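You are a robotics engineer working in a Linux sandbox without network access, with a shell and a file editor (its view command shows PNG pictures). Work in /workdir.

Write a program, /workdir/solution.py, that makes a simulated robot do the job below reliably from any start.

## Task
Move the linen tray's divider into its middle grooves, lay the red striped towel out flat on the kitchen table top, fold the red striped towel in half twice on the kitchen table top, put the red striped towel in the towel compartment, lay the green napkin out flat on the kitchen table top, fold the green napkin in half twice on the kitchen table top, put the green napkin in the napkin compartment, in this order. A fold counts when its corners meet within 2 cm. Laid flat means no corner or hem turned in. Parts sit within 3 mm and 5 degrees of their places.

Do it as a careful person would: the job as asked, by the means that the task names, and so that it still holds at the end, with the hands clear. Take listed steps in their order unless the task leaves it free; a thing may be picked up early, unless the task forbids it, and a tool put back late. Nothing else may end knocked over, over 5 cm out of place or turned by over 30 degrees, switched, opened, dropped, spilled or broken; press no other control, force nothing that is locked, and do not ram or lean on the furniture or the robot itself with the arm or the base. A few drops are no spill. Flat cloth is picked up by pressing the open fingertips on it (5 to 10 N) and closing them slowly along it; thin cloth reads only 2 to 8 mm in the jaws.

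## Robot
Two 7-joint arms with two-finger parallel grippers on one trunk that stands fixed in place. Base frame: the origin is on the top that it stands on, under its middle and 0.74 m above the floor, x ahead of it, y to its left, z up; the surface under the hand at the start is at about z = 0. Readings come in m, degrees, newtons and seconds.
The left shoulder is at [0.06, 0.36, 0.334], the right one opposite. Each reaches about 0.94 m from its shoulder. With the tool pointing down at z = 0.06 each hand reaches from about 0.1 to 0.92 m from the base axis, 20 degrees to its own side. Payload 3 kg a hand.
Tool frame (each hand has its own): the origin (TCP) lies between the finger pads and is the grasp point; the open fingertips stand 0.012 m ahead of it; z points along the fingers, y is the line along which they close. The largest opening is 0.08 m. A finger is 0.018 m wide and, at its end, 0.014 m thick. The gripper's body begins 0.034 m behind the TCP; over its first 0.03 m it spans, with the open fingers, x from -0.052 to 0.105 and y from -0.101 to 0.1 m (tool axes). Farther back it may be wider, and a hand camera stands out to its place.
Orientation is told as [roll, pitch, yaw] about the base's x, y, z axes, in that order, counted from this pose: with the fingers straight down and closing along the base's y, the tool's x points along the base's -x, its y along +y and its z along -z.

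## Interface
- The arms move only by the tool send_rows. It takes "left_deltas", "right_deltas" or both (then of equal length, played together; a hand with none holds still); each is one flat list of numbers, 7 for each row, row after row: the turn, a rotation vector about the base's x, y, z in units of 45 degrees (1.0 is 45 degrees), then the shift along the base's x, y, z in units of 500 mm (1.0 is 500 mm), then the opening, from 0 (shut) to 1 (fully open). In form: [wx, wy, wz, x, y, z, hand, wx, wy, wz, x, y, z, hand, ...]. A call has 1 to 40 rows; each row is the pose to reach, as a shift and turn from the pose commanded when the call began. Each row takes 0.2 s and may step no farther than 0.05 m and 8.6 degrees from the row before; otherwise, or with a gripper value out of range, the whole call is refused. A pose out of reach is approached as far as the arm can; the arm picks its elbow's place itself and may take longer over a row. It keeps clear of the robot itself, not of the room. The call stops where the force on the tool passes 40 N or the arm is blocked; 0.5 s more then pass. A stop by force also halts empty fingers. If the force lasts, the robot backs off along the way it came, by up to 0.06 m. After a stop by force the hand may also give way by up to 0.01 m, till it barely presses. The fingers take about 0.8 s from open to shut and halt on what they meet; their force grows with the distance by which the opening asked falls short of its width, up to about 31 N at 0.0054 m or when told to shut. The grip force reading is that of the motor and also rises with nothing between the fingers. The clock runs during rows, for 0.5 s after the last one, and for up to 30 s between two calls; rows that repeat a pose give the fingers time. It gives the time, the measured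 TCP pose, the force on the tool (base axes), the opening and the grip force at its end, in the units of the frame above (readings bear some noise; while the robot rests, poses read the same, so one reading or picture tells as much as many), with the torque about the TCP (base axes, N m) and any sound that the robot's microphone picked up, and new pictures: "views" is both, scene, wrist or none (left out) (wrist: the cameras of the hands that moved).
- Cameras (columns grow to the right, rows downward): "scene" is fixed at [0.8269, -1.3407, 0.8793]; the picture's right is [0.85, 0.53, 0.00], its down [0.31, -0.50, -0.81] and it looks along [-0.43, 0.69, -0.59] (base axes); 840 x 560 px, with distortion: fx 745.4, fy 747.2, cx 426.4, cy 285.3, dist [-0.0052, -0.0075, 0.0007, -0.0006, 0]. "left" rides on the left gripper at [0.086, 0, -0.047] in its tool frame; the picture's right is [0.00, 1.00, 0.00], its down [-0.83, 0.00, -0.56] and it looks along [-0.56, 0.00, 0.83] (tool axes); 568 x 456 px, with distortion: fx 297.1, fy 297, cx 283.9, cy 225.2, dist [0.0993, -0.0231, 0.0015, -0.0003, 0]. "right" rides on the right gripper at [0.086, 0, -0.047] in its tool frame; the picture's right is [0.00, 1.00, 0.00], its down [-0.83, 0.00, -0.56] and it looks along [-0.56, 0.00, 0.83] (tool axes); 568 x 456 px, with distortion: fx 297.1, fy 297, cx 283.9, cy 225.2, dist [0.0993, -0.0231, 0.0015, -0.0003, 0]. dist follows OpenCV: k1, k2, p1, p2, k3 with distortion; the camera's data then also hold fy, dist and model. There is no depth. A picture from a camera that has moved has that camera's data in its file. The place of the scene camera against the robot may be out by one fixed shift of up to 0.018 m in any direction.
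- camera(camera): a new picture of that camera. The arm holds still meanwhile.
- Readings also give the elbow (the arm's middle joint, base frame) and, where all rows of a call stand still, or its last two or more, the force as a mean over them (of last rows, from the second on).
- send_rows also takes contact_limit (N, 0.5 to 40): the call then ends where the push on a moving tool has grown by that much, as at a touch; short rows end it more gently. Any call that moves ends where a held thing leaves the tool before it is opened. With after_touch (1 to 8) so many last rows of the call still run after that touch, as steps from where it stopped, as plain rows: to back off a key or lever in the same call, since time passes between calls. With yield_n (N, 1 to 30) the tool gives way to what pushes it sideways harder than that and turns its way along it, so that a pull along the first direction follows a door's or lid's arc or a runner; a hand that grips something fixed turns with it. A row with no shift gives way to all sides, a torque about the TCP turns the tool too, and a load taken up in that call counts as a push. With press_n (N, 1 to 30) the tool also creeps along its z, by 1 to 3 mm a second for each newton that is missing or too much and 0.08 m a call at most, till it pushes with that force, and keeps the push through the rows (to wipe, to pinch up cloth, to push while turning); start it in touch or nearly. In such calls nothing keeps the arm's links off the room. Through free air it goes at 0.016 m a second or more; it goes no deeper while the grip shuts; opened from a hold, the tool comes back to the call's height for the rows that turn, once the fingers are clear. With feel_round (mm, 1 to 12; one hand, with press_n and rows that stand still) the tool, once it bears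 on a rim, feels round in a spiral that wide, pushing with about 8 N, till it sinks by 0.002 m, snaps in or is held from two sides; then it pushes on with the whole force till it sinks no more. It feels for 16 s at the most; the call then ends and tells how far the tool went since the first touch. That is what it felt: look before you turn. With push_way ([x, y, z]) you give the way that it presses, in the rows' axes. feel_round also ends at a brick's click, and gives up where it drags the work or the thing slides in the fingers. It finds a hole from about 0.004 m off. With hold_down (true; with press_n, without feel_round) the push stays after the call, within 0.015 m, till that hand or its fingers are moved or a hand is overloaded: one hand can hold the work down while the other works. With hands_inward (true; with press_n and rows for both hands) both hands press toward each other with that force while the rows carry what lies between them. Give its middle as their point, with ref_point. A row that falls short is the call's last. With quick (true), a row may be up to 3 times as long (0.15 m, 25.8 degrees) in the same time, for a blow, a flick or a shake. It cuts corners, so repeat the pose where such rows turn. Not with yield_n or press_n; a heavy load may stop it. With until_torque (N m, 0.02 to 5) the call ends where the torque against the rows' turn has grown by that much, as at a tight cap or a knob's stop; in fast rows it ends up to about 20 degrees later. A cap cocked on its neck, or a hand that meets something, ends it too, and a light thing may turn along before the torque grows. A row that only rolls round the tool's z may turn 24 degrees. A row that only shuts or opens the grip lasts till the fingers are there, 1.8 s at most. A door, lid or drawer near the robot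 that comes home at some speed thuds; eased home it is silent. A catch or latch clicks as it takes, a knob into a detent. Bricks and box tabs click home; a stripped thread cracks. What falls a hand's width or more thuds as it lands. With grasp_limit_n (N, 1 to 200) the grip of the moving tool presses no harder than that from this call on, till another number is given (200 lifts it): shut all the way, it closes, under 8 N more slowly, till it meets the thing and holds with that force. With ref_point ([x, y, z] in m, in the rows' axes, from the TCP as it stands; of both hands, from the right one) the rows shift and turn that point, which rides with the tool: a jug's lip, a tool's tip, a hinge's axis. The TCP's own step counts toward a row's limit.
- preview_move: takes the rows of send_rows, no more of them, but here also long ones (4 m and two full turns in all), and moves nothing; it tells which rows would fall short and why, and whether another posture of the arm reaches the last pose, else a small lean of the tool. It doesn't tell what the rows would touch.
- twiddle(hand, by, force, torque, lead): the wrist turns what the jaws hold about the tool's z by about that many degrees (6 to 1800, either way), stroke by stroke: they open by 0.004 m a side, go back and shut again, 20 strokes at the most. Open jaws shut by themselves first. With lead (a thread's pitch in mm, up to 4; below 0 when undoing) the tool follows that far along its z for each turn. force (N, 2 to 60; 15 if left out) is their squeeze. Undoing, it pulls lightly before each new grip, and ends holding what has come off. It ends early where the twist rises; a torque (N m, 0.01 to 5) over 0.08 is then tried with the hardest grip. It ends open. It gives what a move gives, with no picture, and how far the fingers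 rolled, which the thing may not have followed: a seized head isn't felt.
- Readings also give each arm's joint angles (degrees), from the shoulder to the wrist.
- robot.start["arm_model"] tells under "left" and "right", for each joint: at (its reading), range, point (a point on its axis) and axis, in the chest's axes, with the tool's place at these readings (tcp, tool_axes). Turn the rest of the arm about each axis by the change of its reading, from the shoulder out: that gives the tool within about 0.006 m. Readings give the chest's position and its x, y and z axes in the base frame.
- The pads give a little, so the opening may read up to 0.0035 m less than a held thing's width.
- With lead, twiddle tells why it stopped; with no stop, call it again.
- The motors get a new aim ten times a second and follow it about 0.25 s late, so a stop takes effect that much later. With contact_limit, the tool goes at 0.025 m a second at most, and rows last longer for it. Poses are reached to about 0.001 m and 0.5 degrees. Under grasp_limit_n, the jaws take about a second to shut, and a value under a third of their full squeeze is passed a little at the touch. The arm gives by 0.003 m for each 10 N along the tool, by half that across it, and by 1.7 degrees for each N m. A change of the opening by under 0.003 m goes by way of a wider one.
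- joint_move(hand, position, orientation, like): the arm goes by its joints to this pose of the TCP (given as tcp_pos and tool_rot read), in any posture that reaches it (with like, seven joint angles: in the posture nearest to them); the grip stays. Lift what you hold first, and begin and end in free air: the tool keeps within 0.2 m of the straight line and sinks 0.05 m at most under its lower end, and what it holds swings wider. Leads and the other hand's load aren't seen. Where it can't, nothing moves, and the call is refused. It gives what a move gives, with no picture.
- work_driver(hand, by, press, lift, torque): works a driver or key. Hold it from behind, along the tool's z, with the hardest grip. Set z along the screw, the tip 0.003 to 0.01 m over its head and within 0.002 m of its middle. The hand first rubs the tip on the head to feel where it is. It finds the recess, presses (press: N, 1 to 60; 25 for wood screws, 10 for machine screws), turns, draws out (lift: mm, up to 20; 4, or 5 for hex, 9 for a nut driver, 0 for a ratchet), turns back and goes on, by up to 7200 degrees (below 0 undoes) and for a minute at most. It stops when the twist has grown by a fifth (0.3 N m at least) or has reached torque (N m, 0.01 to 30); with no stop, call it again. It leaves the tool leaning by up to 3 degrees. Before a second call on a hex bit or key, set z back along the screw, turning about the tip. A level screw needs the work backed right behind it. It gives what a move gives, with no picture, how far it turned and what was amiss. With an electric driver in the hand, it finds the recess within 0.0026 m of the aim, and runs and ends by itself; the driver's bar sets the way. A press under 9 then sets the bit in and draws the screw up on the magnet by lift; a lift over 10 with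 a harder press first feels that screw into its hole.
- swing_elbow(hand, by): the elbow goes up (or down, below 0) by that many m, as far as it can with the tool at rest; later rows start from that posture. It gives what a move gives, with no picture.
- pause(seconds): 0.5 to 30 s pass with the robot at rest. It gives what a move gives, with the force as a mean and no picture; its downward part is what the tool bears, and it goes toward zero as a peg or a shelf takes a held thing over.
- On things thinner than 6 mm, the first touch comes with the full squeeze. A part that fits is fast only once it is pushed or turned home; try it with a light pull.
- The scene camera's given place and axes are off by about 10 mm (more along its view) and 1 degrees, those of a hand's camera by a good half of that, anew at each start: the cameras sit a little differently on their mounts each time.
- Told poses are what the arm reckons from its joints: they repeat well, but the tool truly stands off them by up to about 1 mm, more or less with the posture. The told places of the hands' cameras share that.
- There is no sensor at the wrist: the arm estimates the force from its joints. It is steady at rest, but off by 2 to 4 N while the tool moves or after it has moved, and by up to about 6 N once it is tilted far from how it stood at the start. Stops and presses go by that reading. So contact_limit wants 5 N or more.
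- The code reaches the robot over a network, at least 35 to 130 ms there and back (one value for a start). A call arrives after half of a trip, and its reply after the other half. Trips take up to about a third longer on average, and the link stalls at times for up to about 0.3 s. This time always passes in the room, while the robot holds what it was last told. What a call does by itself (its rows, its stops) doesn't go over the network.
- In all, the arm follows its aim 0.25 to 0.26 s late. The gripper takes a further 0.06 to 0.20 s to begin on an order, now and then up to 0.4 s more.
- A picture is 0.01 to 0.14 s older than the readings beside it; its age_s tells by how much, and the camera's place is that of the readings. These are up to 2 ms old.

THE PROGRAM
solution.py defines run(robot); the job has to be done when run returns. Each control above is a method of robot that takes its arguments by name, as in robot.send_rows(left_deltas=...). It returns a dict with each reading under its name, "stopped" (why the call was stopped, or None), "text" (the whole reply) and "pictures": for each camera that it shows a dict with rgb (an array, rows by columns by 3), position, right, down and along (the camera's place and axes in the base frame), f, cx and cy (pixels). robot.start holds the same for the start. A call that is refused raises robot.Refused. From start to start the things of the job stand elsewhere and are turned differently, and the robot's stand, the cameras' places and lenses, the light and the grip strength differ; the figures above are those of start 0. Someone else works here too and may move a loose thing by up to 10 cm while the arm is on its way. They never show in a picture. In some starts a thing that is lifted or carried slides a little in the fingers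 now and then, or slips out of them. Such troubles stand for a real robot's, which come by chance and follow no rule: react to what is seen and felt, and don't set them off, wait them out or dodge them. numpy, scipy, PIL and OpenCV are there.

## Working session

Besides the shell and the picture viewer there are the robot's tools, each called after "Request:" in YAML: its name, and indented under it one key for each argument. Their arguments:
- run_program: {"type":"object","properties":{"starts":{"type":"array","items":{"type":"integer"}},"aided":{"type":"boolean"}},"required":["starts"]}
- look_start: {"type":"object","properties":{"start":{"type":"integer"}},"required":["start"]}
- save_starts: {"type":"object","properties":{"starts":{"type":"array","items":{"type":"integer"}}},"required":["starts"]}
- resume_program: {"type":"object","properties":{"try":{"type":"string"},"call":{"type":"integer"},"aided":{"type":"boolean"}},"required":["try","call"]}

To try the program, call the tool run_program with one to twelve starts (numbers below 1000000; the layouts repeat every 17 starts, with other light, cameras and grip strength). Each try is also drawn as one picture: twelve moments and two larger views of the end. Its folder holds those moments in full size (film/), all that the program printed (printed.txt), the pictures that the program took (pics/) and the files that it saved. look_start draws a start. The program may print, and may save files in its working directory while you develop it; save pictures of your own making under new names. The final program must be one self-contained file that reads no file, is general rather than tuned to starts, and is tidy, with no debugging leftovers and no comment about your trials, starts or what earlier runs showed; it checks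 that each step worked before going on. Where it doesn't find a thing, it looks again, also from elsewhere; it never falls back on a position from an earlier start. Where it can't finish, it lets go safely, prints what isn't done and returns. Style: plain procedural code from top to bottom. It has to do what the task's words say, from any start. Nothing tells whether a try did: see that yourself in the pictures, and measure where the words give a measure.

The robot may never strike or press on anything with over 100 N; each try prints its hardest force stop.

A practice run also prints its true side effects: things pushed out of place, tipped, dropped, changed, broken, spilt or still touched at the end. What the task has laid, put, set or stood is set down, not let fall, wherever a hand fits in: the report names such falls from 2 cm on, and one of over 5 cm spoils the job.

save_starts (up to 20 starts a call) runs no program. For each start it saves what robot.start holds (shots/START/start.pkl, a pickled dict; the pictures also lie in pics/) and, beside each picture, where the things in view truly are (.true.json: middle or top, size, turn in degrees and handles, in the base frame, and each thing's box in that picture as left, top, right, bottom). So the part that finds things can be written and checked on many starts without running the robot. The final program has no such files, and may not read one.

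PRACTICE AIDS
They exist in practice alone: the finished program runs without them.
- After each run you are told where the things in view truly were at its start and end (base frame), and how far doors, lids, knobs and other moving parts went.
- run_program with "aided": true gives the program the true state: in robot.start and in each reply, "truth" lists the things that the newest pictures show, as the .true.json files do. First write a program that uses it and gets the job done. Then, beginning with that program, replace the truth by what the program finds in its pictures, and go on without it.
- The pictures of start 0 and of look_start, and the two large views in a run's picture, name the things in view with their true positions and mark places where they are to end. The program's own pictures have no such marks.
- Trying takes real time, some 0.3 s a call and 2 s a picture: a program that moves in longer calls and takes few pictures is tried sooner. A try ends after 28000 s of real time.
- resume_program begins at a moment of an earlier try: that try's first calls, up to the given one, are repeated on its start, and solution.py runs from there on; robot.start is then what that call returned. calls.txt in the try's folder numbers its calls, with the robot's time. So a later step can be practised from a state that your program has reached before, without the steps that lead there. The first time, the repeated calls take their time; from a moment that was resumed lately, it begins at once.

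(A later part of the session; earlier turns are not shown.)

```bash
cd /workdir; cat src/d_hands.py
```

```text
# ---------------------------------------------------------------- looking about

PARKED = {'left': way((0.46, 0.64, 0.30), -60, WIDE), 'right': way((0.48, -0.48, 0.30), 0, WIDE)}
BESIDE_BENCH = way((0.45, -0.15, 0.28), 90, WIDE)  # where the right hand waits between steps


def away_from_shoulders(hand, least):
    """The place nearest to the hand's where it can rise without meeting its own arm or the other."""
    p = tcp(hand)[:2]
    for shoulder, distance in ((SHOULDER[OTHER[hand]], 0.34), (SHOULDER[hand], least)):
        p = shoulder + max(distance, gap(p, shoulder)) * unit(p - shoulder)
    return p


def rise(hands, z):
    if any(tcp(hand)[2] < z - 0.01 for hand in hands):
        move(**{hand: [way(at(away_from_shoulders(hand, 0.36), max(z, tcp(hand)[2])))] for hand in hands})


def station(**places):
    """Send the named hands to their waypoints and park the other, keeping over whatever is on the table."""
    ways = {hand: [places.get(hand, PARKED[hand])] for hand in HANDS}
    ways = {hand: w for hand, w in ways.items() if gap(w[0][0], tcp(hand)) > 0.003 or abs(w[0][1] - S['aim'][hand][0]) > 1}
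    if ways:
        rise(ways, 0.16)
        move(**ways)
    for hand in ways:
        raise_elbow(hand, 35)


def view_of(hand, spot, height=0.40):
    r, direction = radius(hand, spot), bearing(hand, spot)
    out = np.clip(r + 0.06, 0.38, 0.58)
    return viewpoint(at(SHOULDER[hand] + out * toward(direction), height), direction, max(0, heading([height, r + 0.06 - out])))


def box_round(p, half):
    return p[0] - half, p[0] + half, p[1] - half, p[1] + half


def bench():
    """The middle of the free table top that both hands reach."""
    return np.array([S['table']['front'] - 0.17, S['table']['left'] - 0.22])


def look_at(cloth, spot, tag):
    if gap(spot, bench()) < 0.13:
        hand, spot = 'left', bench()
        station(left=viewpoint(at(bench() + [0.085, -0.015], 0.46), 0, 0), right=BESIDE_BENCH)
    else:
        hand = 'left' if spot[1] > -0.25 else 'right'
        station(**{hand: view_of(hand, spot, 0.44 if hand == 'left' else 0.38)})
    return see_cloth(picture(hand, tag), cloth, box_round(spot, 0.33))


def find(cloth, tag='find'):
    """The cloth's outline as seen from above, wherever it lies on the table."""
    places = [(0.36, -0.68), bench(), (0.1, -0.7), (0.36, -0.35), S['tray']['middle'], (0.22, 0.1)]
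    for spot in S['last seen'][cloth] + places:
        for _ in range(3):
            shape = look_at(cloth, spot, tag)
            if shape is None or shape['area'] < 0.004:
                break
            if not shape['cut'] or gap(shape['middle'], spot) < 0.03:
                S['last seen'][cloth] = [shape['middle']]
                return shape
            spot = shape['middle']
    raise Trouble(f'the {cloth} is nowhere to be seen')


def calibrate(shift):
    """Calibrate the hand cameras on the table's grain and measure the table, with the usual viewpoints shifted."""
    views = {'left': [((0.42, 0.33, 0.40), -45, 0), ((0.42, 0.20, 0.26), 45, 20), ((0.45, 0.42, 0.22), -135, 30)],
             'right': [((0.40, -0.50, 0.42), -30, 0), ((0.42, -0.52, 0.28), 60, 25), ((0.45, -0.35, 0.25), -90, 30)]}
    boxes = {'left': (0.15, 0.62, 0.03, 0.55), 'right': (0.12, 0.62, -0.85, -0.22)}
    pics, S['mount'] = {hand: [] for hand in HANDS}, {hand: np.zeros(6) for hand in HANDS}
    for k in range(3):
        station(**{hand: viewpoint(views[hand][k][0] + shift * [1, SIDE[hand], 1], *views[hand][k][1:]) for hand in HANDS})
        for hand in HANDS:
            pics[hand].append(picture(hand, 'cal'))
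    for hand in HANDS:
        learn_wood(pics[hand][0], boxes[hand])
        S['mount'][hand] = mount_error(pics[hand], boxes[hand])
    over_bench = remount(pics['left'][0], S['mount']['left'])
    station(left=tray_view((0.35, -0.1)), right=view_of('right', (0.33, -0.68 - shift[1])))
    S['table'] = {'front': table_edge(over_bench, (0.45, 0.8, 0.15, 0.4), 0),
                  'left': table_edge(over_bench, (0.25, 0.5, 0.4, 0.75), 1),
                  'right': table_edge(picture('right', 'edge'), (0.1, 0.55, -1.05, -0.7), 1)}
    log('table', S['table'], S['wood'])


def survey():
    """Get to know the cameras and the table, looking again from elsewhere if an edge does not show."""
    for shift in ((0, 0, 0), (0.04, 0.05, 0.03), (0.07, -0.04, 0.02)):
        try:
            return calibrate(np.array(shift))
        except MISHAPS as trouble:
            print('Looking again:', trouble)
    raise Trouble('the table could not be measured')


# ---------------------------------------------------------------- the divider

DIVIDER_GRIP = 0.06  # the height at which the fingers take the standing divider
GROOVE_SEARCH = [(0, 0, 0), (0, 0, -0.5), (0, 0, 0.5), (-1.2, 0, 0), (1.2, 0, 0), (0, -1.5, 0), (0, 1.5, 0), (0, 0, -1), (0, 0, 1),
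                 (-2.2, 0, 0), (2.2, 0, 0), (0, -3, 0), (0, 3, 0), (0, -5, 0), (0, 5, 0), (0, 0, 0)]  # mm along, mm across, degrees


def tray_view(spot):
    return viewpoint((spot[0], spot[1] + 0.03, 0.40), -90, 3)


def find_tray():
    """Measure the tray's place; returns the picture that shows it."""
    spots = [S['tray']['middle']] if 'tray' in S else []
    for spot in spots + [(0.35, -0.1), (0.35, 0.08), (0.3, -0.17)]:
        station(left=tray_view(spot))
        pic = picture('left', 'tray')
        tray = see_tray(pic)
        if tray:
            S['tray'] = tray
            return pic
    raise Trouble('the tray is nowhere to be seen')


def lower_divider(xy, lowest, step, limit):
    """Lower the held divider; returns whether it got down without meeting anything."""
    why = play(plan({'left': [way(at(xy, lowest), lean=(0, 0))]}, step, 0), contact_limit=limit)
    log('lowered', lowest, st('left'))
    if not holding('left'):
        raise Trouble('the divider slipped out')
    return not why or tcp('left')[2] < lowest + 0.002


def level_divider(seated):
    """Press the divider, tilted in the fingers, level on the table; returns the hand's height with the divider home."""
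    spot, high = bench() - [0.05, 0.08], seated + TRAY_RIM + 0.035
    go('left', *[way(at(p, z), lean=(0, 0)) for p, z in ((tcp('left'), high), (spot, high), (spot, seated + 0.025))], step=0.03)
    lower_divider(spot, seated - 0.025, 0.004, 16)
    seated = tcp('left')[2] + TRAY_FLOOR
    go('left', way(at(spot, seated + TRAY_RIM + 0.015), lean=(0, 0)), step=0.03)
    return seated


def seat_divider(tray, aim, yaw):
    """Lift the gripped divider over the rim and lower it into the grooves at aim, trying round about if it catches."""
    seated = tcp('left')[2]
    for along, sideways, turn in GROOVE_SEARCH:
        xy = aim + MM * (along * tray['along'] + sideways * across(tray['along']))
        on_rim = seated + TRAY_RIM - TRAY_FLOOR
        go('left', way(at(tcp('left'), max(tcp('left')[2], on_rim + 0.012)), lean=(0, 0)), step=0.02)
        go('left', way(at(xy, on_rim + 0.012), yaw + turn, lean=(0, 0)), way(at(xy, on_rim + 0.006), lean=(0, 0)), step=0.02)
        if lower_divider(xy, on_rim - 0.008, 0.002, 6) and lower_divider(xy, seated - 0.001, 0.03, 14):
            log('SEAT', along, sideways, turn, 'yes')
            return
        log('SEAT', along, sideways, turn, 'no')
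        seated = level_divider(seated)
    raise Trouble('the divider would not go into its grooves')


def move_divider(tray, rough):
    yaw = heading(tray['along']) - 90
    go('left', way(in_tray(tray, rough, 0.0, 0.15), yaw, 0.04, (0, 0)))
    exact = see_divider_edge(picture('left', 'div'), tray, rough)
    if exact is None or abs(exact - rough) > 0.006:
        raise Trouble('the divider is not where it was seen')
    go('left', way(in_tray(tray, exact, 0.0, DIVIDER_GRIP), lean=(0, 0)), step=0.03, ease=2)
    grip(['left'], 0)
    log('div grip', st('left'), S['now']['left_tool_rot'], yaw)
    if jaws('left') < 0.003:
        raise Trouble('the fingers missed the divider')
    seat_divider(tray, tcp('left')[:2] - exact * tray['along'], yaw)


def set_divider():
    """Move the divider into the middle grooves and see that it stands there."""
    for attempt in range(6):
        pic = find_tray()
        rough = see_divider(pic, S['tray'])
        if rough is None:
            continue
        if attempt and abs(rough) < 0.008:
            S['half'] = read_labels(pic, S['tray'])
            return
        tray = see_grooves(pic, S['tray']) or S['tray']
        try:
            move_divider(tray, see_divider(pic, tray) or rough)
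        except Trouble as trouble:
            log('TROUBLE', trouble)
            if holding('left'):
                lower_divider(tcp('left'), DIVIDER_GRIP - 0.01, 0.03, 6)
                raise
        finally:
            grip(['left'], 0.04)
    raise Trouble('the divider is not in its middle grooves')


# ---------------------------------------------------------------- taking hold of cloth

PINCH_Z = 0.014
PINCH = 0.05  # the opening from which a single layer is pinched up


def can_press(hand, p, yaw, lean, least_bend=0):
    """Whether the hand has the reach and the room to press at a place, with its wrist bent enough to feel the push."""
    inward = np.degrees(np.asarray(lean) @ unit(leaning(bearing(hand, p), -1)))
    bend = inward + 110 * (radius(hand, p) + 0.21 * np.sin(np.radians(inward)) - 0.355)
    return (abs(yaw - bearing(hand, p) + 45 * SIDE[hand]) < 160 and bend > least_bend and reaches(hand, p, lean)
            and headroom(p, yaw, lean) > 0.004)


def level_lean(hand, p, yaw, tilt):
    """The lean nearest to a tilt that keeps both fingertips level and lets the hand press at a place; None if there is none."""
    leans = (leaning(yaw, degrees) for degrees in sorted(range(-39, 22, 3), key=lambda degrees: abs(degrees - tilt)))
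    return next((lean for lean in leans if can_press(hand, p, yaw, lean)), None)


def pinch_at(hand, edge, inward, yaw=None, tilt=0):
    """The waypoint for pinching a cloth at a point of its edge, closing across it; None if out of reach."""
    p = at(edge + inward * (PINCH / 2 - 0.003), PINCH_Z)
    if not over_table(at(edge, 0), 0.002) or over_tray(p, 0.045):
        return None
    easiest = easy_yaw(hand, p, heading(inward) + 90, 180)
    for yaw in [easiest, easy_yaw(hand, p, easiest + 180)] if yaw is None else [easy_yaw(hand, p, yaw)]:
        lean = level_lean(hand, p, yaw, tilt)
        if lean is not None:
            return way(p, yaw, PINCH, lean)
    return None


def leaned(hand, p, yaw, opening, lean):
    """A waypoint that has a given lean if the reach allows it."""
    return way(p, yaw, opening, lean if reaches(hand, p, lean) else None)


def above(spot, height):
    return way(spot[0] + height * UP, spot[1], spot[3], spot[2])


def still_there(hand, cloth, shape, p):
    """Whether the cloth under the hand still lies as it was seen."""
    pic = picture(hand, 'hover')
    points = grid(box_round(p, 0.07), 0.002)[::2, ::2]
    rgb, seen = redraw(pic, points)
    before, now = lookup(shape, shape['mask'], points[..., :2]), dyed(pic, cloth, *colours(rgb))
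    gone, come = morph(before, cv2.MORPH_ERODE, 5) & seen, ~morph(before, cv2.MORPH_DILATE, 10) & seen
    log('still there', now[gone].mean() if gone.any() else None, now[come].mean() if come.any() else None)
    return (not gone.any() or now[gone].mean() > 0.4) and (not come.any() or now[come].mean() < 0.3)


def approach(cloth, shape, spots):
    """Bring the open hands just over their spots, making sure on the way that the cloth has not been moved."""
    rise(spots, 0.1)
    move(**{hand: [leaned(hand, at(p, max(0.12, tcp(hand)[2] - 0.15)), yaw, opening, lean), above(spots[hand], 0.086)]
            for hand, (p, yaw, lean, opening) in spots.items()})
    if not all(still_there(hand, cloth, shape, spot[0]) for hand, spot in spots.items()):
        raise Trouble(f'the {cloth} has been moved')
    move(step=0.03, **{hand: [above(spot, 0.022)] for hand, spot in spots.items()})


def squeeze_fully(hand):
    """Shut the jaws afresh if they do not hold with their full force."""
    for _ in range(2):
        if holding(hand) and squeeze(hand) < 15:
            play({hand: [here(hand, jaws(hand) + 0.003), here(hand, 0), here(hand, 0)]})
            log('RESHUT', st(hand))


def touch_down(spots):
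    """Lower the fingertips until they barely touch the cloth."""
    ways = {}
    for hand, spot in spots.items():
        upward = np.abs(tool_axes(*spot[1:3])[2])
        ways[hand] = [above(spot, 0.009 * upward[0] + (spot[3] / 2 + 0.007) * upward[1] + 0.0005)]
    play(plan(ways, 0.006, 2))


def press_shut(spots, force=8, rows=6, slide=0.0):
    """Press the open fingertips on the cloth and close them along it, shifting by slide meanwhile."""
    touch_down(spots)
    for _ in range(3):
        closing = {}
        for hand, spot in spots.items():
            p, yaw, lean, _ = here(hand)
            left = min(jaws(hand) / spot[3], 1)
            shares = left * np.array([0, 0, *np.linspace(0, 1, rows + 1), 1])
            closing[hand] = [(p + share * slide, yaw, lean, (left - share) * spot[3]) for share in shares]
        if not play(closing, press_n=force):
            break
    grip(spots, 0)
    for hand in spots:
        squeeze_fully(hand)
        log('PINCH', 'ok' if holding(hand) else 'MISS', st(hand))


def regrip():
    """Take the pinched ridge afresh a little higher: cloth may cling under a fingertip that has pressed on it."""
    steps = (0.008, 0), (0.008, 0.009), (0.008, 0.009), (0.008, 0.009), (0.015, 0.009), (0.015, 0.009), (0.015, 0), (0.015, 0)
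    play({hand: [(tcp(hand) + height * UP, *here(hand, opening)[1:]) for height, opening in steps] for hand in HANDS})
    for hand in HANDS:
        squeeze_fully(hand)
        log('REGRIP', st(hand))


def pinch(cloth, shape, **spots):
    """Pinch the cloth up at a spot for each named hand. The hands stay down."""
    approach(cloth, shape, spots)
    press_shut(spots)
    return all(holding(hand) for hand in spots)


def lift_off(hands, height):
    """Raise the hands, keeping their lean where the reach allows it."""
    move(step=0.02, **{hand: [leaned(hand, tcp(hand) + height * UP, None, None, S['aim'][hand][1])] for hand in hands})


def let_go(hands, opening=PINCH):
    play({hand: [here(hand, opening)] * 2 for hand in hands})
    lift_off(hands, 0.05)


def pull_taut(least, most):
    """Draw the left hand away from the right until the cloth between them is taut; returns a span just short of that."""
    direction = unit(tcp('left') - tcp('right'))
    go('left', way(tcp('right') + least * direction, lean=S['aim']['left'][1]), step=0.02)
    before = np.array(S['now']['right_contact_force'])
    log('taut from', least, st('left'), st('right'))
    for limit in (6, 7, 8):
        why = play(plan({'left': [way(tcp('right') + most * direction, lean=S['aim']['left'][1])]}, 0.02, 0), contact_limit=limit)
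        pull = (np.array(S['now']['right_contact_force']) - before) @ direction
        log('TAUT', gap(tcp('left'), tcp('right')), pull, st('left'), st('right'))
        if not why or pull > 1.5:
            break
    if not (holding('left') and holding('right')):
        raise Trouble('the cloth slipped out')
    return gap(tcp('left'), tcp('right')) - 0.006
```

```bash
cd /workdir; cat src/e_spread.py
```

```text
# ---------------------------------------------------------------- laying a cloth out

SIZE = {'towel': (0.43, 0.315), 'napkin': (0.322, 0.322)}
INSET = 0.02  # how far from an edge's end a hand takes it
UPPER_LAYER = 0.02  # how much farther in than usual a pinch is set to get only the upper of two layers
TILT = 8  # by how much hands that work abreast lean toward each other


def hem_beside(shape, index, side, distance):
    """The outline's point at a distance from one of its points, the way into the cloth there, and how crooked it is."""
    line = shape['outline']
    steps = side * np.arange(int(distance / MM) - 25, int(distance / MM) + 16)
    middle, direction, scatter = line_through(line[(index + steps) % len(line)])
    stray = abs((line[index] - middle) @ across(direction))
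    return line[(index + steps[25]) % len(line)], side * across(direction), scatter / 0.002 + stray / 0.012


def striped_along(shape, points, along):
    """At what share of the places the towel's stripes, which follow its long hems, run in a direction."""
    turn = wrap(lookup(shape, shape['stripes'], points) - heading(along), 180)
    return np.mean(lookup(shape, shape['mask'], points) & (np.abs(turn) < 20))


def crosswise(shape, points, along):
    """At what share of the places the cloth shows that no long hem of its top layer runs in a direction."""
    return 0 if shape['stripes'] is None else 1 - striped_along(shape, points, along)


def corner_grips(shape, corners):
    """Ways to take a cloth at a corner, each as its flaw, the point of the edge, the way into the cloth and the hand's yaw.

    A hem is better than the very tip, which may stay curled after the pinch.
    """
    grips = []
    for corner in corners:
        edges = corner['back'], corner['ahead']
        grips.append((corner['flaw'] + 3, corner['at'], unit(sum(edges)), None))
        narrow = max(0, PINCH / np.tan(np.radians(corner['angle'])))
        for along, side in (edges, edges[::-1]) if 55 < corner['angle'] < 150 else ():
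            edge, inward = corner['at'] + (0.017 + narrow) * along, unit(side - (side @ along) * along)
            flaw = corner['flaw'] + narrow / 0.03 + 0.7 * crosswise(shape, edge + 0.025 * (inward + along), along)
            grips.append((flaw, edge, inward, heading(along)))
    return grips


def grips_beside(shape, corners):
    """Ways to take a cloth a little beside a corner."""
    beside = [(corner['flaw'], side, *hem_beside(shape, corner['index'], side, 0.055)) for corner in corners for side in (-1, 1)]
    return [(flaw + crooked - 1.5, edge, inward, heading(inward) - 90 * side) for flaw, side, edge, inward, crooked in beside]


def outer_grips(shape, centre):
    """Ways to take a cloth anywhere on its outline, the farther from a centre the better."""
    grips = []
    for index in range(0, len(shape['outline']), 15):
        edge, inward, crooked = hem_beside(shape, index, 1, 0.025)
        if not lookup(shape, shape['unseen'], edge):
            grips.append((gap(edge, centre), edge, inward))
    farthest = max([distance for distance, _, _ in grips], default=0)
    return [(7 + 50 * (farthest - distance), edge, inward, None) for distance, edge, inward in grips]


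def best_grip(hands, grips, depth):
    """The hand and the pinch for the best of the grips that is in reach and has not been tried in vain."""
    for flaw, edge, inward, yaw in sorted(grips, key=lambda g: g[0]):
        for hand in hands:
            spot = pinch_at(hand, edge + depth * inward, inward, yaw) or pinch_at(hand, edge + depth * inward, inward)
            if spot and all(gap(spot[0], old) > 0.015 for old in S['tried']):
                log('edge spot', flaw, 'tip' if yaw is None else 'hem', hand, spot[0], spot[1], yaw, depth)
                return hand, spot
    return None, None


def pick_up(hand, cloth, shape, spot):
    """Pinch the cloth and raise it a little; returns whether it holds."""
    S['tried'].append(spot[0])
    if pinch(cloth, shape, **{hand: spot}):
        go(hand, way(tcp(hand) + 0.04 * UP), step=0.015)
        squeeze_fully(hand)
    if not holding(hand):
        let_go([hand])
    return holding(hand)


def lookout(hand):
    """From where a hand watches the cloth hang from the other one."""
    return viewpoint(at(bench() + [0.02, -0.05 + 0.4 * SIDE[hand]], 0.42), -90 * SIDE[hand], 62)


def hang_up(hand, cloth):
    """Lift the cloth by one hand and bring it over the bench; returns how far down it hangs."""
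    other, height = OTHER[hand], np.hypot(*SIZE[cloth]) + 0.08
    go(other, lookout(other))
    out = away_from_shoulders(hand, 0.42)
    path = [way(at(out, 0.25)), way(at(out, height))]
    if out[1] < -0.25 and hand == 'right':
        path = [way(at(out, 0.25)), way((0.40, -0.6, height - 0.03), 0), way((0.46, -0.25, height), 30)]
    S['last seen'][cloth] = [bench()]
    go(hand, *path, way(at(bench() + [0.02, -0.05], height), -60 * SIDE[hand]), ease=5)
    squeeze_fully(hand)
    rest(1.0)
    lowest = hanging_end(picture(other, 'rough'), cloth, tcp(hand))
    log('HANG', lowest and height - lowest, st(hand), truth(cloth)[0])
    if not holding(hand):
        raise Trouble(f'the {cloth} slipped out')
    return 0.2 if lowest is None else height - lowest


def take_far_end(hand, cloth, length, keep, depth):
    """Lower the hanging cloth onto the bench, drawing it toward the hand's own side; the other hand pinches its far end."""
    side, other = SIDE[hand], OTHER[hand]
    x, y = bench() + [0.02, -0.035 - (0.055 if keep else 0.095) * side]
    path = [(-0.03, length + 0.03), (0.07, length - 0.04)]
    path += [(0.34, max(length - 0.26, 0.13))] if keep else [(0.22, max(length - 0.17, 0.03)), (0.235, 0.025)]
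    go(hand, *[way((x, y + side * ahead, z)) for ahead, z in path], step=0.03, ease=3)
    near_end = tcp(hand)[:2]
    if not keep:
        let_go([hand])
        go(hand, way(at(near_end, 0.15)), lookout(hand))
    S['tried'] = []
    for attempt in range(3):
        go(other, viewpoint((x - 0.02, y - side * 0.14, 0.32), 75 * side, 25))
        shape = see_cloth(picture(other, 'trail'), cloth, (x - 0.2, x + 0.2, *sorted([y - side * 0.2, y + side * 0.22])))
        if shape is None or keep != holding(hand):
            break
        tip = np.min(side * shape['outline'][:, 1])
        corners = [{**c, 'flaw': c['flaw'] + 40 * max(0, side * c['at'][1] - tip)} for c in shape['corners'] if side * c['at'][1] < tip + 0.05]
        grips = corner_grips(shape, corners) + outer_grips(shape, near_end)
        if keep and other == 'right' and cloth == 'napkin':
            grips += grips_beside(shape, corners)
        _, spot = best_grip([other], [g for g in grips if not keep or gap(g[1], near_end) > 0.22], depth)
        if spot and pick_up(other, cloth, shape, spot):
            return
    raise Trouble(f'the far end of the {cloth} could not be taken')


def take_both_ends(hand, cloth):
    """Pass the cloth from hand to hand, each taking its lowest tip, until they hold it by opposite corners.

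    A cloth that stays short hangs doubled, so only its upper layer is taken next.
    """
    for turn in range(6):
        length = hang_up(hand, cloth)
        share = length / np.hypot(*SIZE[cloth])
        keep = share > (0.88 if cloth == 'towel' and not turn else 0.83) - 0.02 * turn
        take_far_end(hand, cloth, length, keep, UPPER_LAYER * (share < (0.73 if turn else 0.5)))
        if keep:
            return
        hand = OTHER[hand]
    raise Trouble(f'the {cloth} does not hang freely')


def pair(right, direction, span, z):
    """Waypoints for both hands, the left one a span from the right, with their cameras on the outside."""
    return {'right': way(at(right, z), direction), 'left': way(at(right + span * toward(direction), z), direction - 180)}


def abreast(middle, direction, span, z):
    """Waypoints for both hands on either side of a middle. They lean toward each other, which keeps their wrists apart.

    Close to the right shoulder, both swing toward it.
    """
    tilt = np.interp(span, [0.13, 0.19], [14, TILT])
    right, left = [at(middle + side * span / 2 * toward(direction), z) for side in (-1, 1)]
    swings = [(swing, leaning(direction, tilt - swing) + leaning(180, 0.45 * swing)) for swing in range(0, 27, 2)]
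    swing, right_lean = next((s for s in swings if reaches('right', right, s[1])), (0, least_lean('right', right, direction)))
    lean, = between([leaning(direction - 180, tilt)], [leaning(bearing('left', left), tilt + 7)], min(swing / 10, 1))
    leans = (lean + leaning(180, degrees) for degrees in range(0, 25, 2))
    left_lean = next((lean for lean in leans if reaches('left', left, lean)), least_lean('left', left, direction - 180))
    return {'right': way(right, direction, None, right_lean), 'left': way(left, direction - 180, None, left_lean)}


def held_line():
    """The middle, the direction and the length of the line from the right hand to the left."""
    right, left = tcp('right')[:2], tcp('left')[:2]
    return (right + left) / 2, wrap(heading(left - right)), gap(right, left)


def together(*pairs, **options):
    move(**{hand: [p[hand] for p in pairs] for hand in HANDS}, **options)


def lay_diagonal(cloth):
    """Stretch the cloth between the hands and draw it in over the table's front edge; the right hand lets go."""
    front, diagonal = S['table']['front'], np.hypot(*SIZE[cloth])
    span = max(min(gap(tcp('left'), tcp('right')), 0.7 * diagonal) - 0.02, 0.24)
    together(pair(np.array([front - 0.13, 0.1]), 90, span, 0.30), ease=3)
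    span = pull_taut(span, diagonal + 0.02) - 0.005
    direction = 73 if cloth == 'towel' else 62
    end = np.array([front - 0.348, S['table']['left'] - 0.38])
    together(*[pair(np.array([front + 0.05, end[1] - 0.05]), 90, span, z) for z in (0.30, 0.09)], ease=3)
    laid = pair(end, direction, span, 0.05)
    together(laid, step=0.028)
    move(right=[way(at(end, 0.02))], left=[way(laid['left'][0] - 0.02 * UP, lean=leaning(direction - 180, 12))])
    let_go(['right'])
    return end


def take_next_corner(cloth, dropped):
    """The right hand takes the corner that lies a long hem away from the one in the left hand, if that hem lies on top."""
    length = SIZE[cloth][0]
    for attempt in range(3):
        go('right', way(at(tcp('right'), 0.15)), viewpoint(at(bench() - [0.13, 0.14], 0.42), 0, 22))
        shape = see_cloth(picture('right', 'diag'), cloth, box_round(bench(), 0.3))
        spot = next_corner(shape, length, dropped) if shape and holding('left') else None
        if spot is None:
            break
        if pinch(cloth, shape, right=spot):
            return True
        let_go(['right'])
    return False


def next_corner(shape, length, dropped):
    diagonal = unit(tcp('left')[:2] - dropped)
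    held, choices = tcp('left')[:2] + 0.02 * diagonal, []
    for corner in shape['corners']:
        to_held, misfit = unit(held - corner['at']), abs(gap(held, corner['at']) / length - 0.98)
        along, side = sorted([corner['back'], corner['ahead']], key=lambda edge: -edge @ to_held)
        inward = unit(side - (side @ along) * along)
        spot = pinch_at('right', corner['at'] + INSET * along, inward, heading(inward) + 90 * np.sign(across(inward) @ along))
        covered = crosswise(shape, corner['at'] + 0.04 * inward + np.linspace(0.08, 0.26, 10)[:, None] * to_held, to_held)
        log('  corner', corner['at'], corner['flaw'], misfit, along @ to_held, covered, bool(spot))
        if spot and covered < 0.35 and abs((corner['at'] - held) @ across(diagonal)) > 0.1 and gap(spot[0][:2], tcp('left')[:2]) > 0.2:
            choices.append((corner['flaw'] + 15 * misfit + 5 * (1 - along @ to_held), spot))
    flaw, spot = min(choices, key=lambda choice: choice[0], default=(np.inf, None))
    log('NEXT', flaw, truth(D['cloth']))
    return spot if flaw < 6 else None


def straight_edges(shape, least):
    """The straight stretches of the outline that are at least so long, counterclockwise, each as its two ends."""
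    line = shape['outline']
    ends = cv2.approxPolyDP((line / MM).astype(np.float32), 11, True)[:, 0] * MM
    ends = np.sort([np.argmin(np.linalg.norm(line - p, axis=1)) for p in ends])
    edges = []
    for k, first in enumerate(ends):
        for skip in (1, 2):
            points = np.roll(line, -first, 0)[:(ends[(k + skip) % len(ends)] - first) % len(line) + 1]
            if gap(points[0], points[-1]) > least and line_through(points)[2] < 0.007:
                edges.append(points)
    return edges


def hems_on_top(shape, length):
    """Lines between two corners of the outline where a long hem of the towel lies across other layers, each with its flaw."""
    hems = []
    for a, b in permutations([corner['at'] for corner in shape['corners']], 2) if shape['stripes'] is not None else ():
        points, along = np.linspace(a, b, 400), unit(b - a)
        inside, outside = [striped_along(shape, points[120:-40] + side * 0.03 * across(along), along) for side in (1, -1)]
        if 0.8 < gap(a, b) / length < 1.15 and inside > 0.7 and outside < 0.3:
            hems.append((1.5 + 5 * striped_along(shape, points - 0.015 * across(along), along), points))
    return hems


def hem_end(shape, hand, run, along, depth):
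    """The pinch nearest to the beginning of a hem, and its flaw."""
    flaw = min([corner['flaw'] for corner in shape['corners'] if gap(corner['at'], run[0]) < 0.015] + [2.0])
    for farther in np.arange(0, 0.075, 0.01):
        edge = run[np.argmax(np.linalg.norm(run - run[0], axis=1) > INSET * (1 if flaw < 1.5 else 1.5) + farther)]
        spot = pinch_at(hand, edge + depth * across(along), across(along), heading(along) - 180 * (hand == 'left'), 0 if heading(along) > 45 else TILT)
        if spot:
            return spot, flaw + 30 * farther
    return None, np.inf


def open_hem(shape, cloth):
    """The best long hem on the cloth's far or right side: its flaw, whether it is the far one, and the pinches near its ends."""
    length, depth, hems = SIZE[cloth][0], UPPER_LAYER * (shape['area'] < 0.58 * np.prod(SIZE[cloth])), []
    for flaw, points in [(0, edge) for edge in straight_edges(shape, 0.7 * length)] + hems_on_top(shape, length):
        _, along, scatter = line_through(points)
        share = gap(points[0], points[-1]) / length
        if not -30 < heading(along) < 155 or share > 1.15:
            continue
        right, right_flaw = hem_end(shape, 'right', points, along, depth)
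        left, left_flaw = hem_end(shape, 'left', points[::-1], along, depth)
        covered = crosswise(shape, points[40:-40] + 0.035 * across(along), along)
        flaw += right_flaw + left_flaw + scatter / 0.004 + 10 * abs(share - 1) + 7 * covered
        log('  hem', points[[0, -1]], share, flaw, right_flaw, left_flaw, covered)
        if flaw < 8 and gap(left[0], right[0]) > 0.16 + 0.07 * abs(along[0]):
            hems.append((flaw, heading(along) > 45, {'right': right, 'left': left}))
    hem = min(hems, key=lambda hem: hem[0] + 1.5 * (hem[1] and S['laid outward'] > 0), default=None)
    log('HEM', *(hem[:2] if hem else (np.inf, None)))
    return hem


def middle_line(cloth):
    """The y of the middle of a cloth that is laid out on the bench."""
    return S['table']['left'] - max(SIZE[cloth][0] / 2 + 0.025, 0.22)


def hold_up(cloth):
    """Lift the cloth by both ends of a hem and pull that taut; returns the span between the hands."""
    length, depth = SIZE[cloth]
    middle, direction, span = held_line()
    span, goal = min(span, length - 2 * INSET) - 0.015, np.array([S['table']['front'] - 0.16, middle_line(cloth)])
    S['last seen'][cloth] = [bench()]
    move(step=0.02, **{hand: [leaned(hand, at(tcp(hand) + 0.008 * unit(tcp(OTHER[hand]) - tcp(hand)), 0.07), None, None, S['aim'][hand][1])]
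                       for hand in HANDS})
    for hand in HANDS:
        squeeze_fully(hand)
    together(*[abreast(*between((middle, direction, span, 0.07), (goal, 90, span, depth + 0.05), share)) for share in (1 / 3, 2 / 3, 1)], ease=3)
    return pull_taut(span, length + 0.01)


def hem_at(cloth, span, x, z):
    return pair(np.array([x, middle_line(cloth) - span / 2]), 90, span, z)


def draw_in(cloth, span):
    """Lay the cloth that both hands hold by a hem by drawing it in over the table's front edge."""
    front, depth = S['table']['front'], SIZE[cloth][1]
    near = front + 0.02 - depth
    together(*[hem_at(cloth, span, front + 0.05, z) for z in (depth + 0.03, 0.08)], ease=3)
    log('hung', truth(cloth))
    together(*[hem_at(cloth, span, x, z) for x, z in ((front - 0.06, 0.06), (near + 0.03, 0.045), (near, 0.025))], step=0.025)
    let_go(HANDS)
    S['laid outward'] = 0


def lay_outward(cloth, span):
    """Lay the cloth that both hands hold by a hem away from the robot, letting go past the table's edge, where the pinch falls open."""
    end, depth = S['table']['front'] + 0.008, SIZE[cloth][1]
    together(hem_at(cloth, span, end - depth - 0.005, depth + 0.015), ease=4)
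    rest(0.5)
    picture('right', 'out'); log('OUT', st('left'), truth(cloth))
    together(*[hem_at(cloth, span, x, z) for x, z in ((end - depth + 0.06, depth - 0.03), (end - 0.02, 0.04), (end, 0.02))], step=0.022)
    let_go(HANDS)
    S['laid outward'] += 1


def lay_by_hem(cloth, shape, flaw, far, spots):
    """Lay the cloth again by an open hem. A hem with a fault is drawn in, so that it hangs free the next time."""
    if not pinch(cloth, shape, **spots):
        raise Trouble('a pinch missed')
    span = hold_up(cloth)
    faulty = span < SIZE[cloth][0] - 0.075 or flaw > 3.5 or (far and S['laid outward'] >= (1 if flaw > 2.5 else 2))
    (draw_in if faulty else lay_outward)(cloth, span)


def slide_spots(shape, cloth):
    """For an open cloth that hangs over the table's front edge: where each hand presses on it and how far it slides."""
    fit, (length, depth), front = rectangle_of(shape), SIZE[cloth], S['table']['front']
    right, _, _, left = quad = fit['quad']
    if over_table(quad, 0.001).all() or abs(gap(right, left) - length) > 0.035 or fit['missing'][[0, 3]].max() > 0.025 or fit['stray'] > 0.03:
        return None
    along, inset, slides = unit(left - right), np.array([0.028, gap(right, left) / 2 - 0.06]), {}
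    middle = (left + right) / 2
    goal = np.array([front - 0.012 - depth, np.clip(middle_line(cloth), middle[1] - 0.02, middle[1] + 0.02)])
    for hand, yaw, opening, lean in (('right', 90, 0.02, np.zeros(2)), ('left', 0, 0.05, leaning(180, 20))):
        p = middle - inset[0] * across(along) + SIDE[hand] * inset[1] * along
        q = goal + inset * [1, SIDE[hand]]
        lean = lean if hand == 'left' else least_lean(hand, at(min(p, q, key=lambda r: r[1]), PINCH_Z), yaw)
        slides[hand] = way(at(p, PINCH_Z), yaw, opening, lean), at(q - p, 0)
    return slides if all(shift[0] < 0.005 for _, shift in slides.values()) and abs(along[0]) < 0.3 else None


def slide_back(cloth, shape, slides):
    """Press the fingertips on the cloth behind its near hem and slide it fully onto the table."""
    spots = {hand: spot for hand, (spot, _) in slides.items()}
    approach(cloth, shape, spots)
    touch_down(spots)
    goals = {hand: tcp(hand) + shift for hand, (_, shift) in slides.items()}
    for _ in range(4):
        rows = int(max(gap(tcp(hand)[:2], goals[hand][:2]) for hand in HANDS) / 0.01) + 2
        shares = np.r_[0, 0, np.linspace(0, 1, rows), 1]
        sliding = {hand: [(tcp(hand) + share * at(goals[hand] - tcp(hand), 0), *here(hand)[1:]) for share in shares] for hand in HANDS}
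        if not play(sliding, press_n=6, push_way=[0, 0, -1]):
            break
    log('SLID', [s for _, s in slides.values()], st('left'), st('right'))
    lift_off(HANDS, 0.04)


def fetch(cloth, shape):
    """Bring a cloth that offers no edge to the right hand onto the bench, by a pinch anywhere on it."""
    depth = cv2.distanceTransform(shape['mask'].astype(np.uint8), cv2.DIST_L2, 5)[::12, ::12] * MM
    points = grid(shape['box'], PINCH_Z)[::12, ::12]
    for p in points[depth > 0.01][np.argsort(-depth[depth > 0.01])]:
        tray = S['tray']
        along, sideways = (p[:2] - tray['middle']) @ tray['along'], (p[:2] - tray['middle']) @ across(tray['along'])
        if over_tray(p, 0.045):
            p = p + (TRAY_FLOOR + 0.01) * UP
            if not (0.062 < abs(along) < 0.18 and abs(sideways) < 0.08):
                continue
        for hand in HANDS:
            for yaw in heading(tray['along']) + np.array([0, 180, 90, -90]):
                yaw = easy_yaw(hand, p, yaw)
                if over_table(p, 0.03) and can_press(hand, p, yaw, (0, 0)) and all(gap(p, old) > 0.02 for old in S['tried']):
                    S['tried'].append(p)
                    log('FETCH', hand, p, yaw)
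                    station(**{hand: way(at(p, 0.25), yaw, PINCH)})
                    if pinch(cloth, shape, **{hand: way(p, yaw, PINCH, (0, 0))}):
                        go(hand, way(tcp(hand) + 0.04 * UP), step=0.015)
                    set_down(cloth)
                    return
    S['tried'] = []


def unfurl(cloth, shape):
    """Take a heap up, find two neighbouring corners of it and lay it out by them."""
    grips = corner_grips(shape, shape['corners']) + outer_grips(shape, shape['middle'])
    neat = sum(corner['flaw'] < 1 for corner in shape['corners']) > 2 and shape['area'] < 0.58 * np.prod(SIZE[cloth])
    hand, spot = best_grip(['right', 'left'] if shape['middle'][1] > -0.1 else ['right'], grips, UPPER_LAYER * neat)
    if spot is None:
        return fetch(cloth, shape)
    if shape['middle'][1] > -0.25:
        station(**{OTHER[hand]: lookout(OTHER[hand]), hand: way(at(bench() + [0, 0.1 if hand == 'left' else -0.35], 0.26), spot[1], spot[3])})
    if pick_up(hand, cloth, shape, spot):
        take_both_ends(hand, cloth)
        S['tried'] = []
        if take_next_corner(cloth, lay_diagonal(cloth)):
            draw_in(cloth, hold_up(cloth))
        else:
            let_go(['left'])


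def set_down(cloth):
    """Bring whatever the hands still hold down on the bench and open them."""
    holders = sorted((hand for hand in HANDS if holding(hand)), key=lambda hand: tcp(hand)[2])
    low = all(tcp(hand)[2] < 0.04 and over_table(tcp(hand), -0.03) and not over_tray(tcp(hand)) for hand in holders)
    carrier = None if low else holders[-1]
    idle = [hand for hand in HANDS if hand != carrier and S['aim'][hand][2] < 0.02]
    if idle:
        let_go(idle, 0.03)
    if not carrier and gap(tcp('left'), tcp('right')) < 0.25:
        part_hands()
    if carrier:
        rise([OTHER[carrier]], 0.2)
        go(OTHER[carrier], PARKED[OTHER[carrier]])
        S['last seen'][cloth] = [bench()]
        out, spot = away_from_shoulders(carrier, 0.36), bench() + [0.02, 0.04]
        go(carrier, way(at(out, 0.25)), way(at(out, 0.55)), way(at(spot, 0.55), -60 * SIDE[carrier]), way(at(spot, 0.4)),
           way(at(bench() + [0, -0.12], 0.025)), ease=3)
        let_go([carrier])
```

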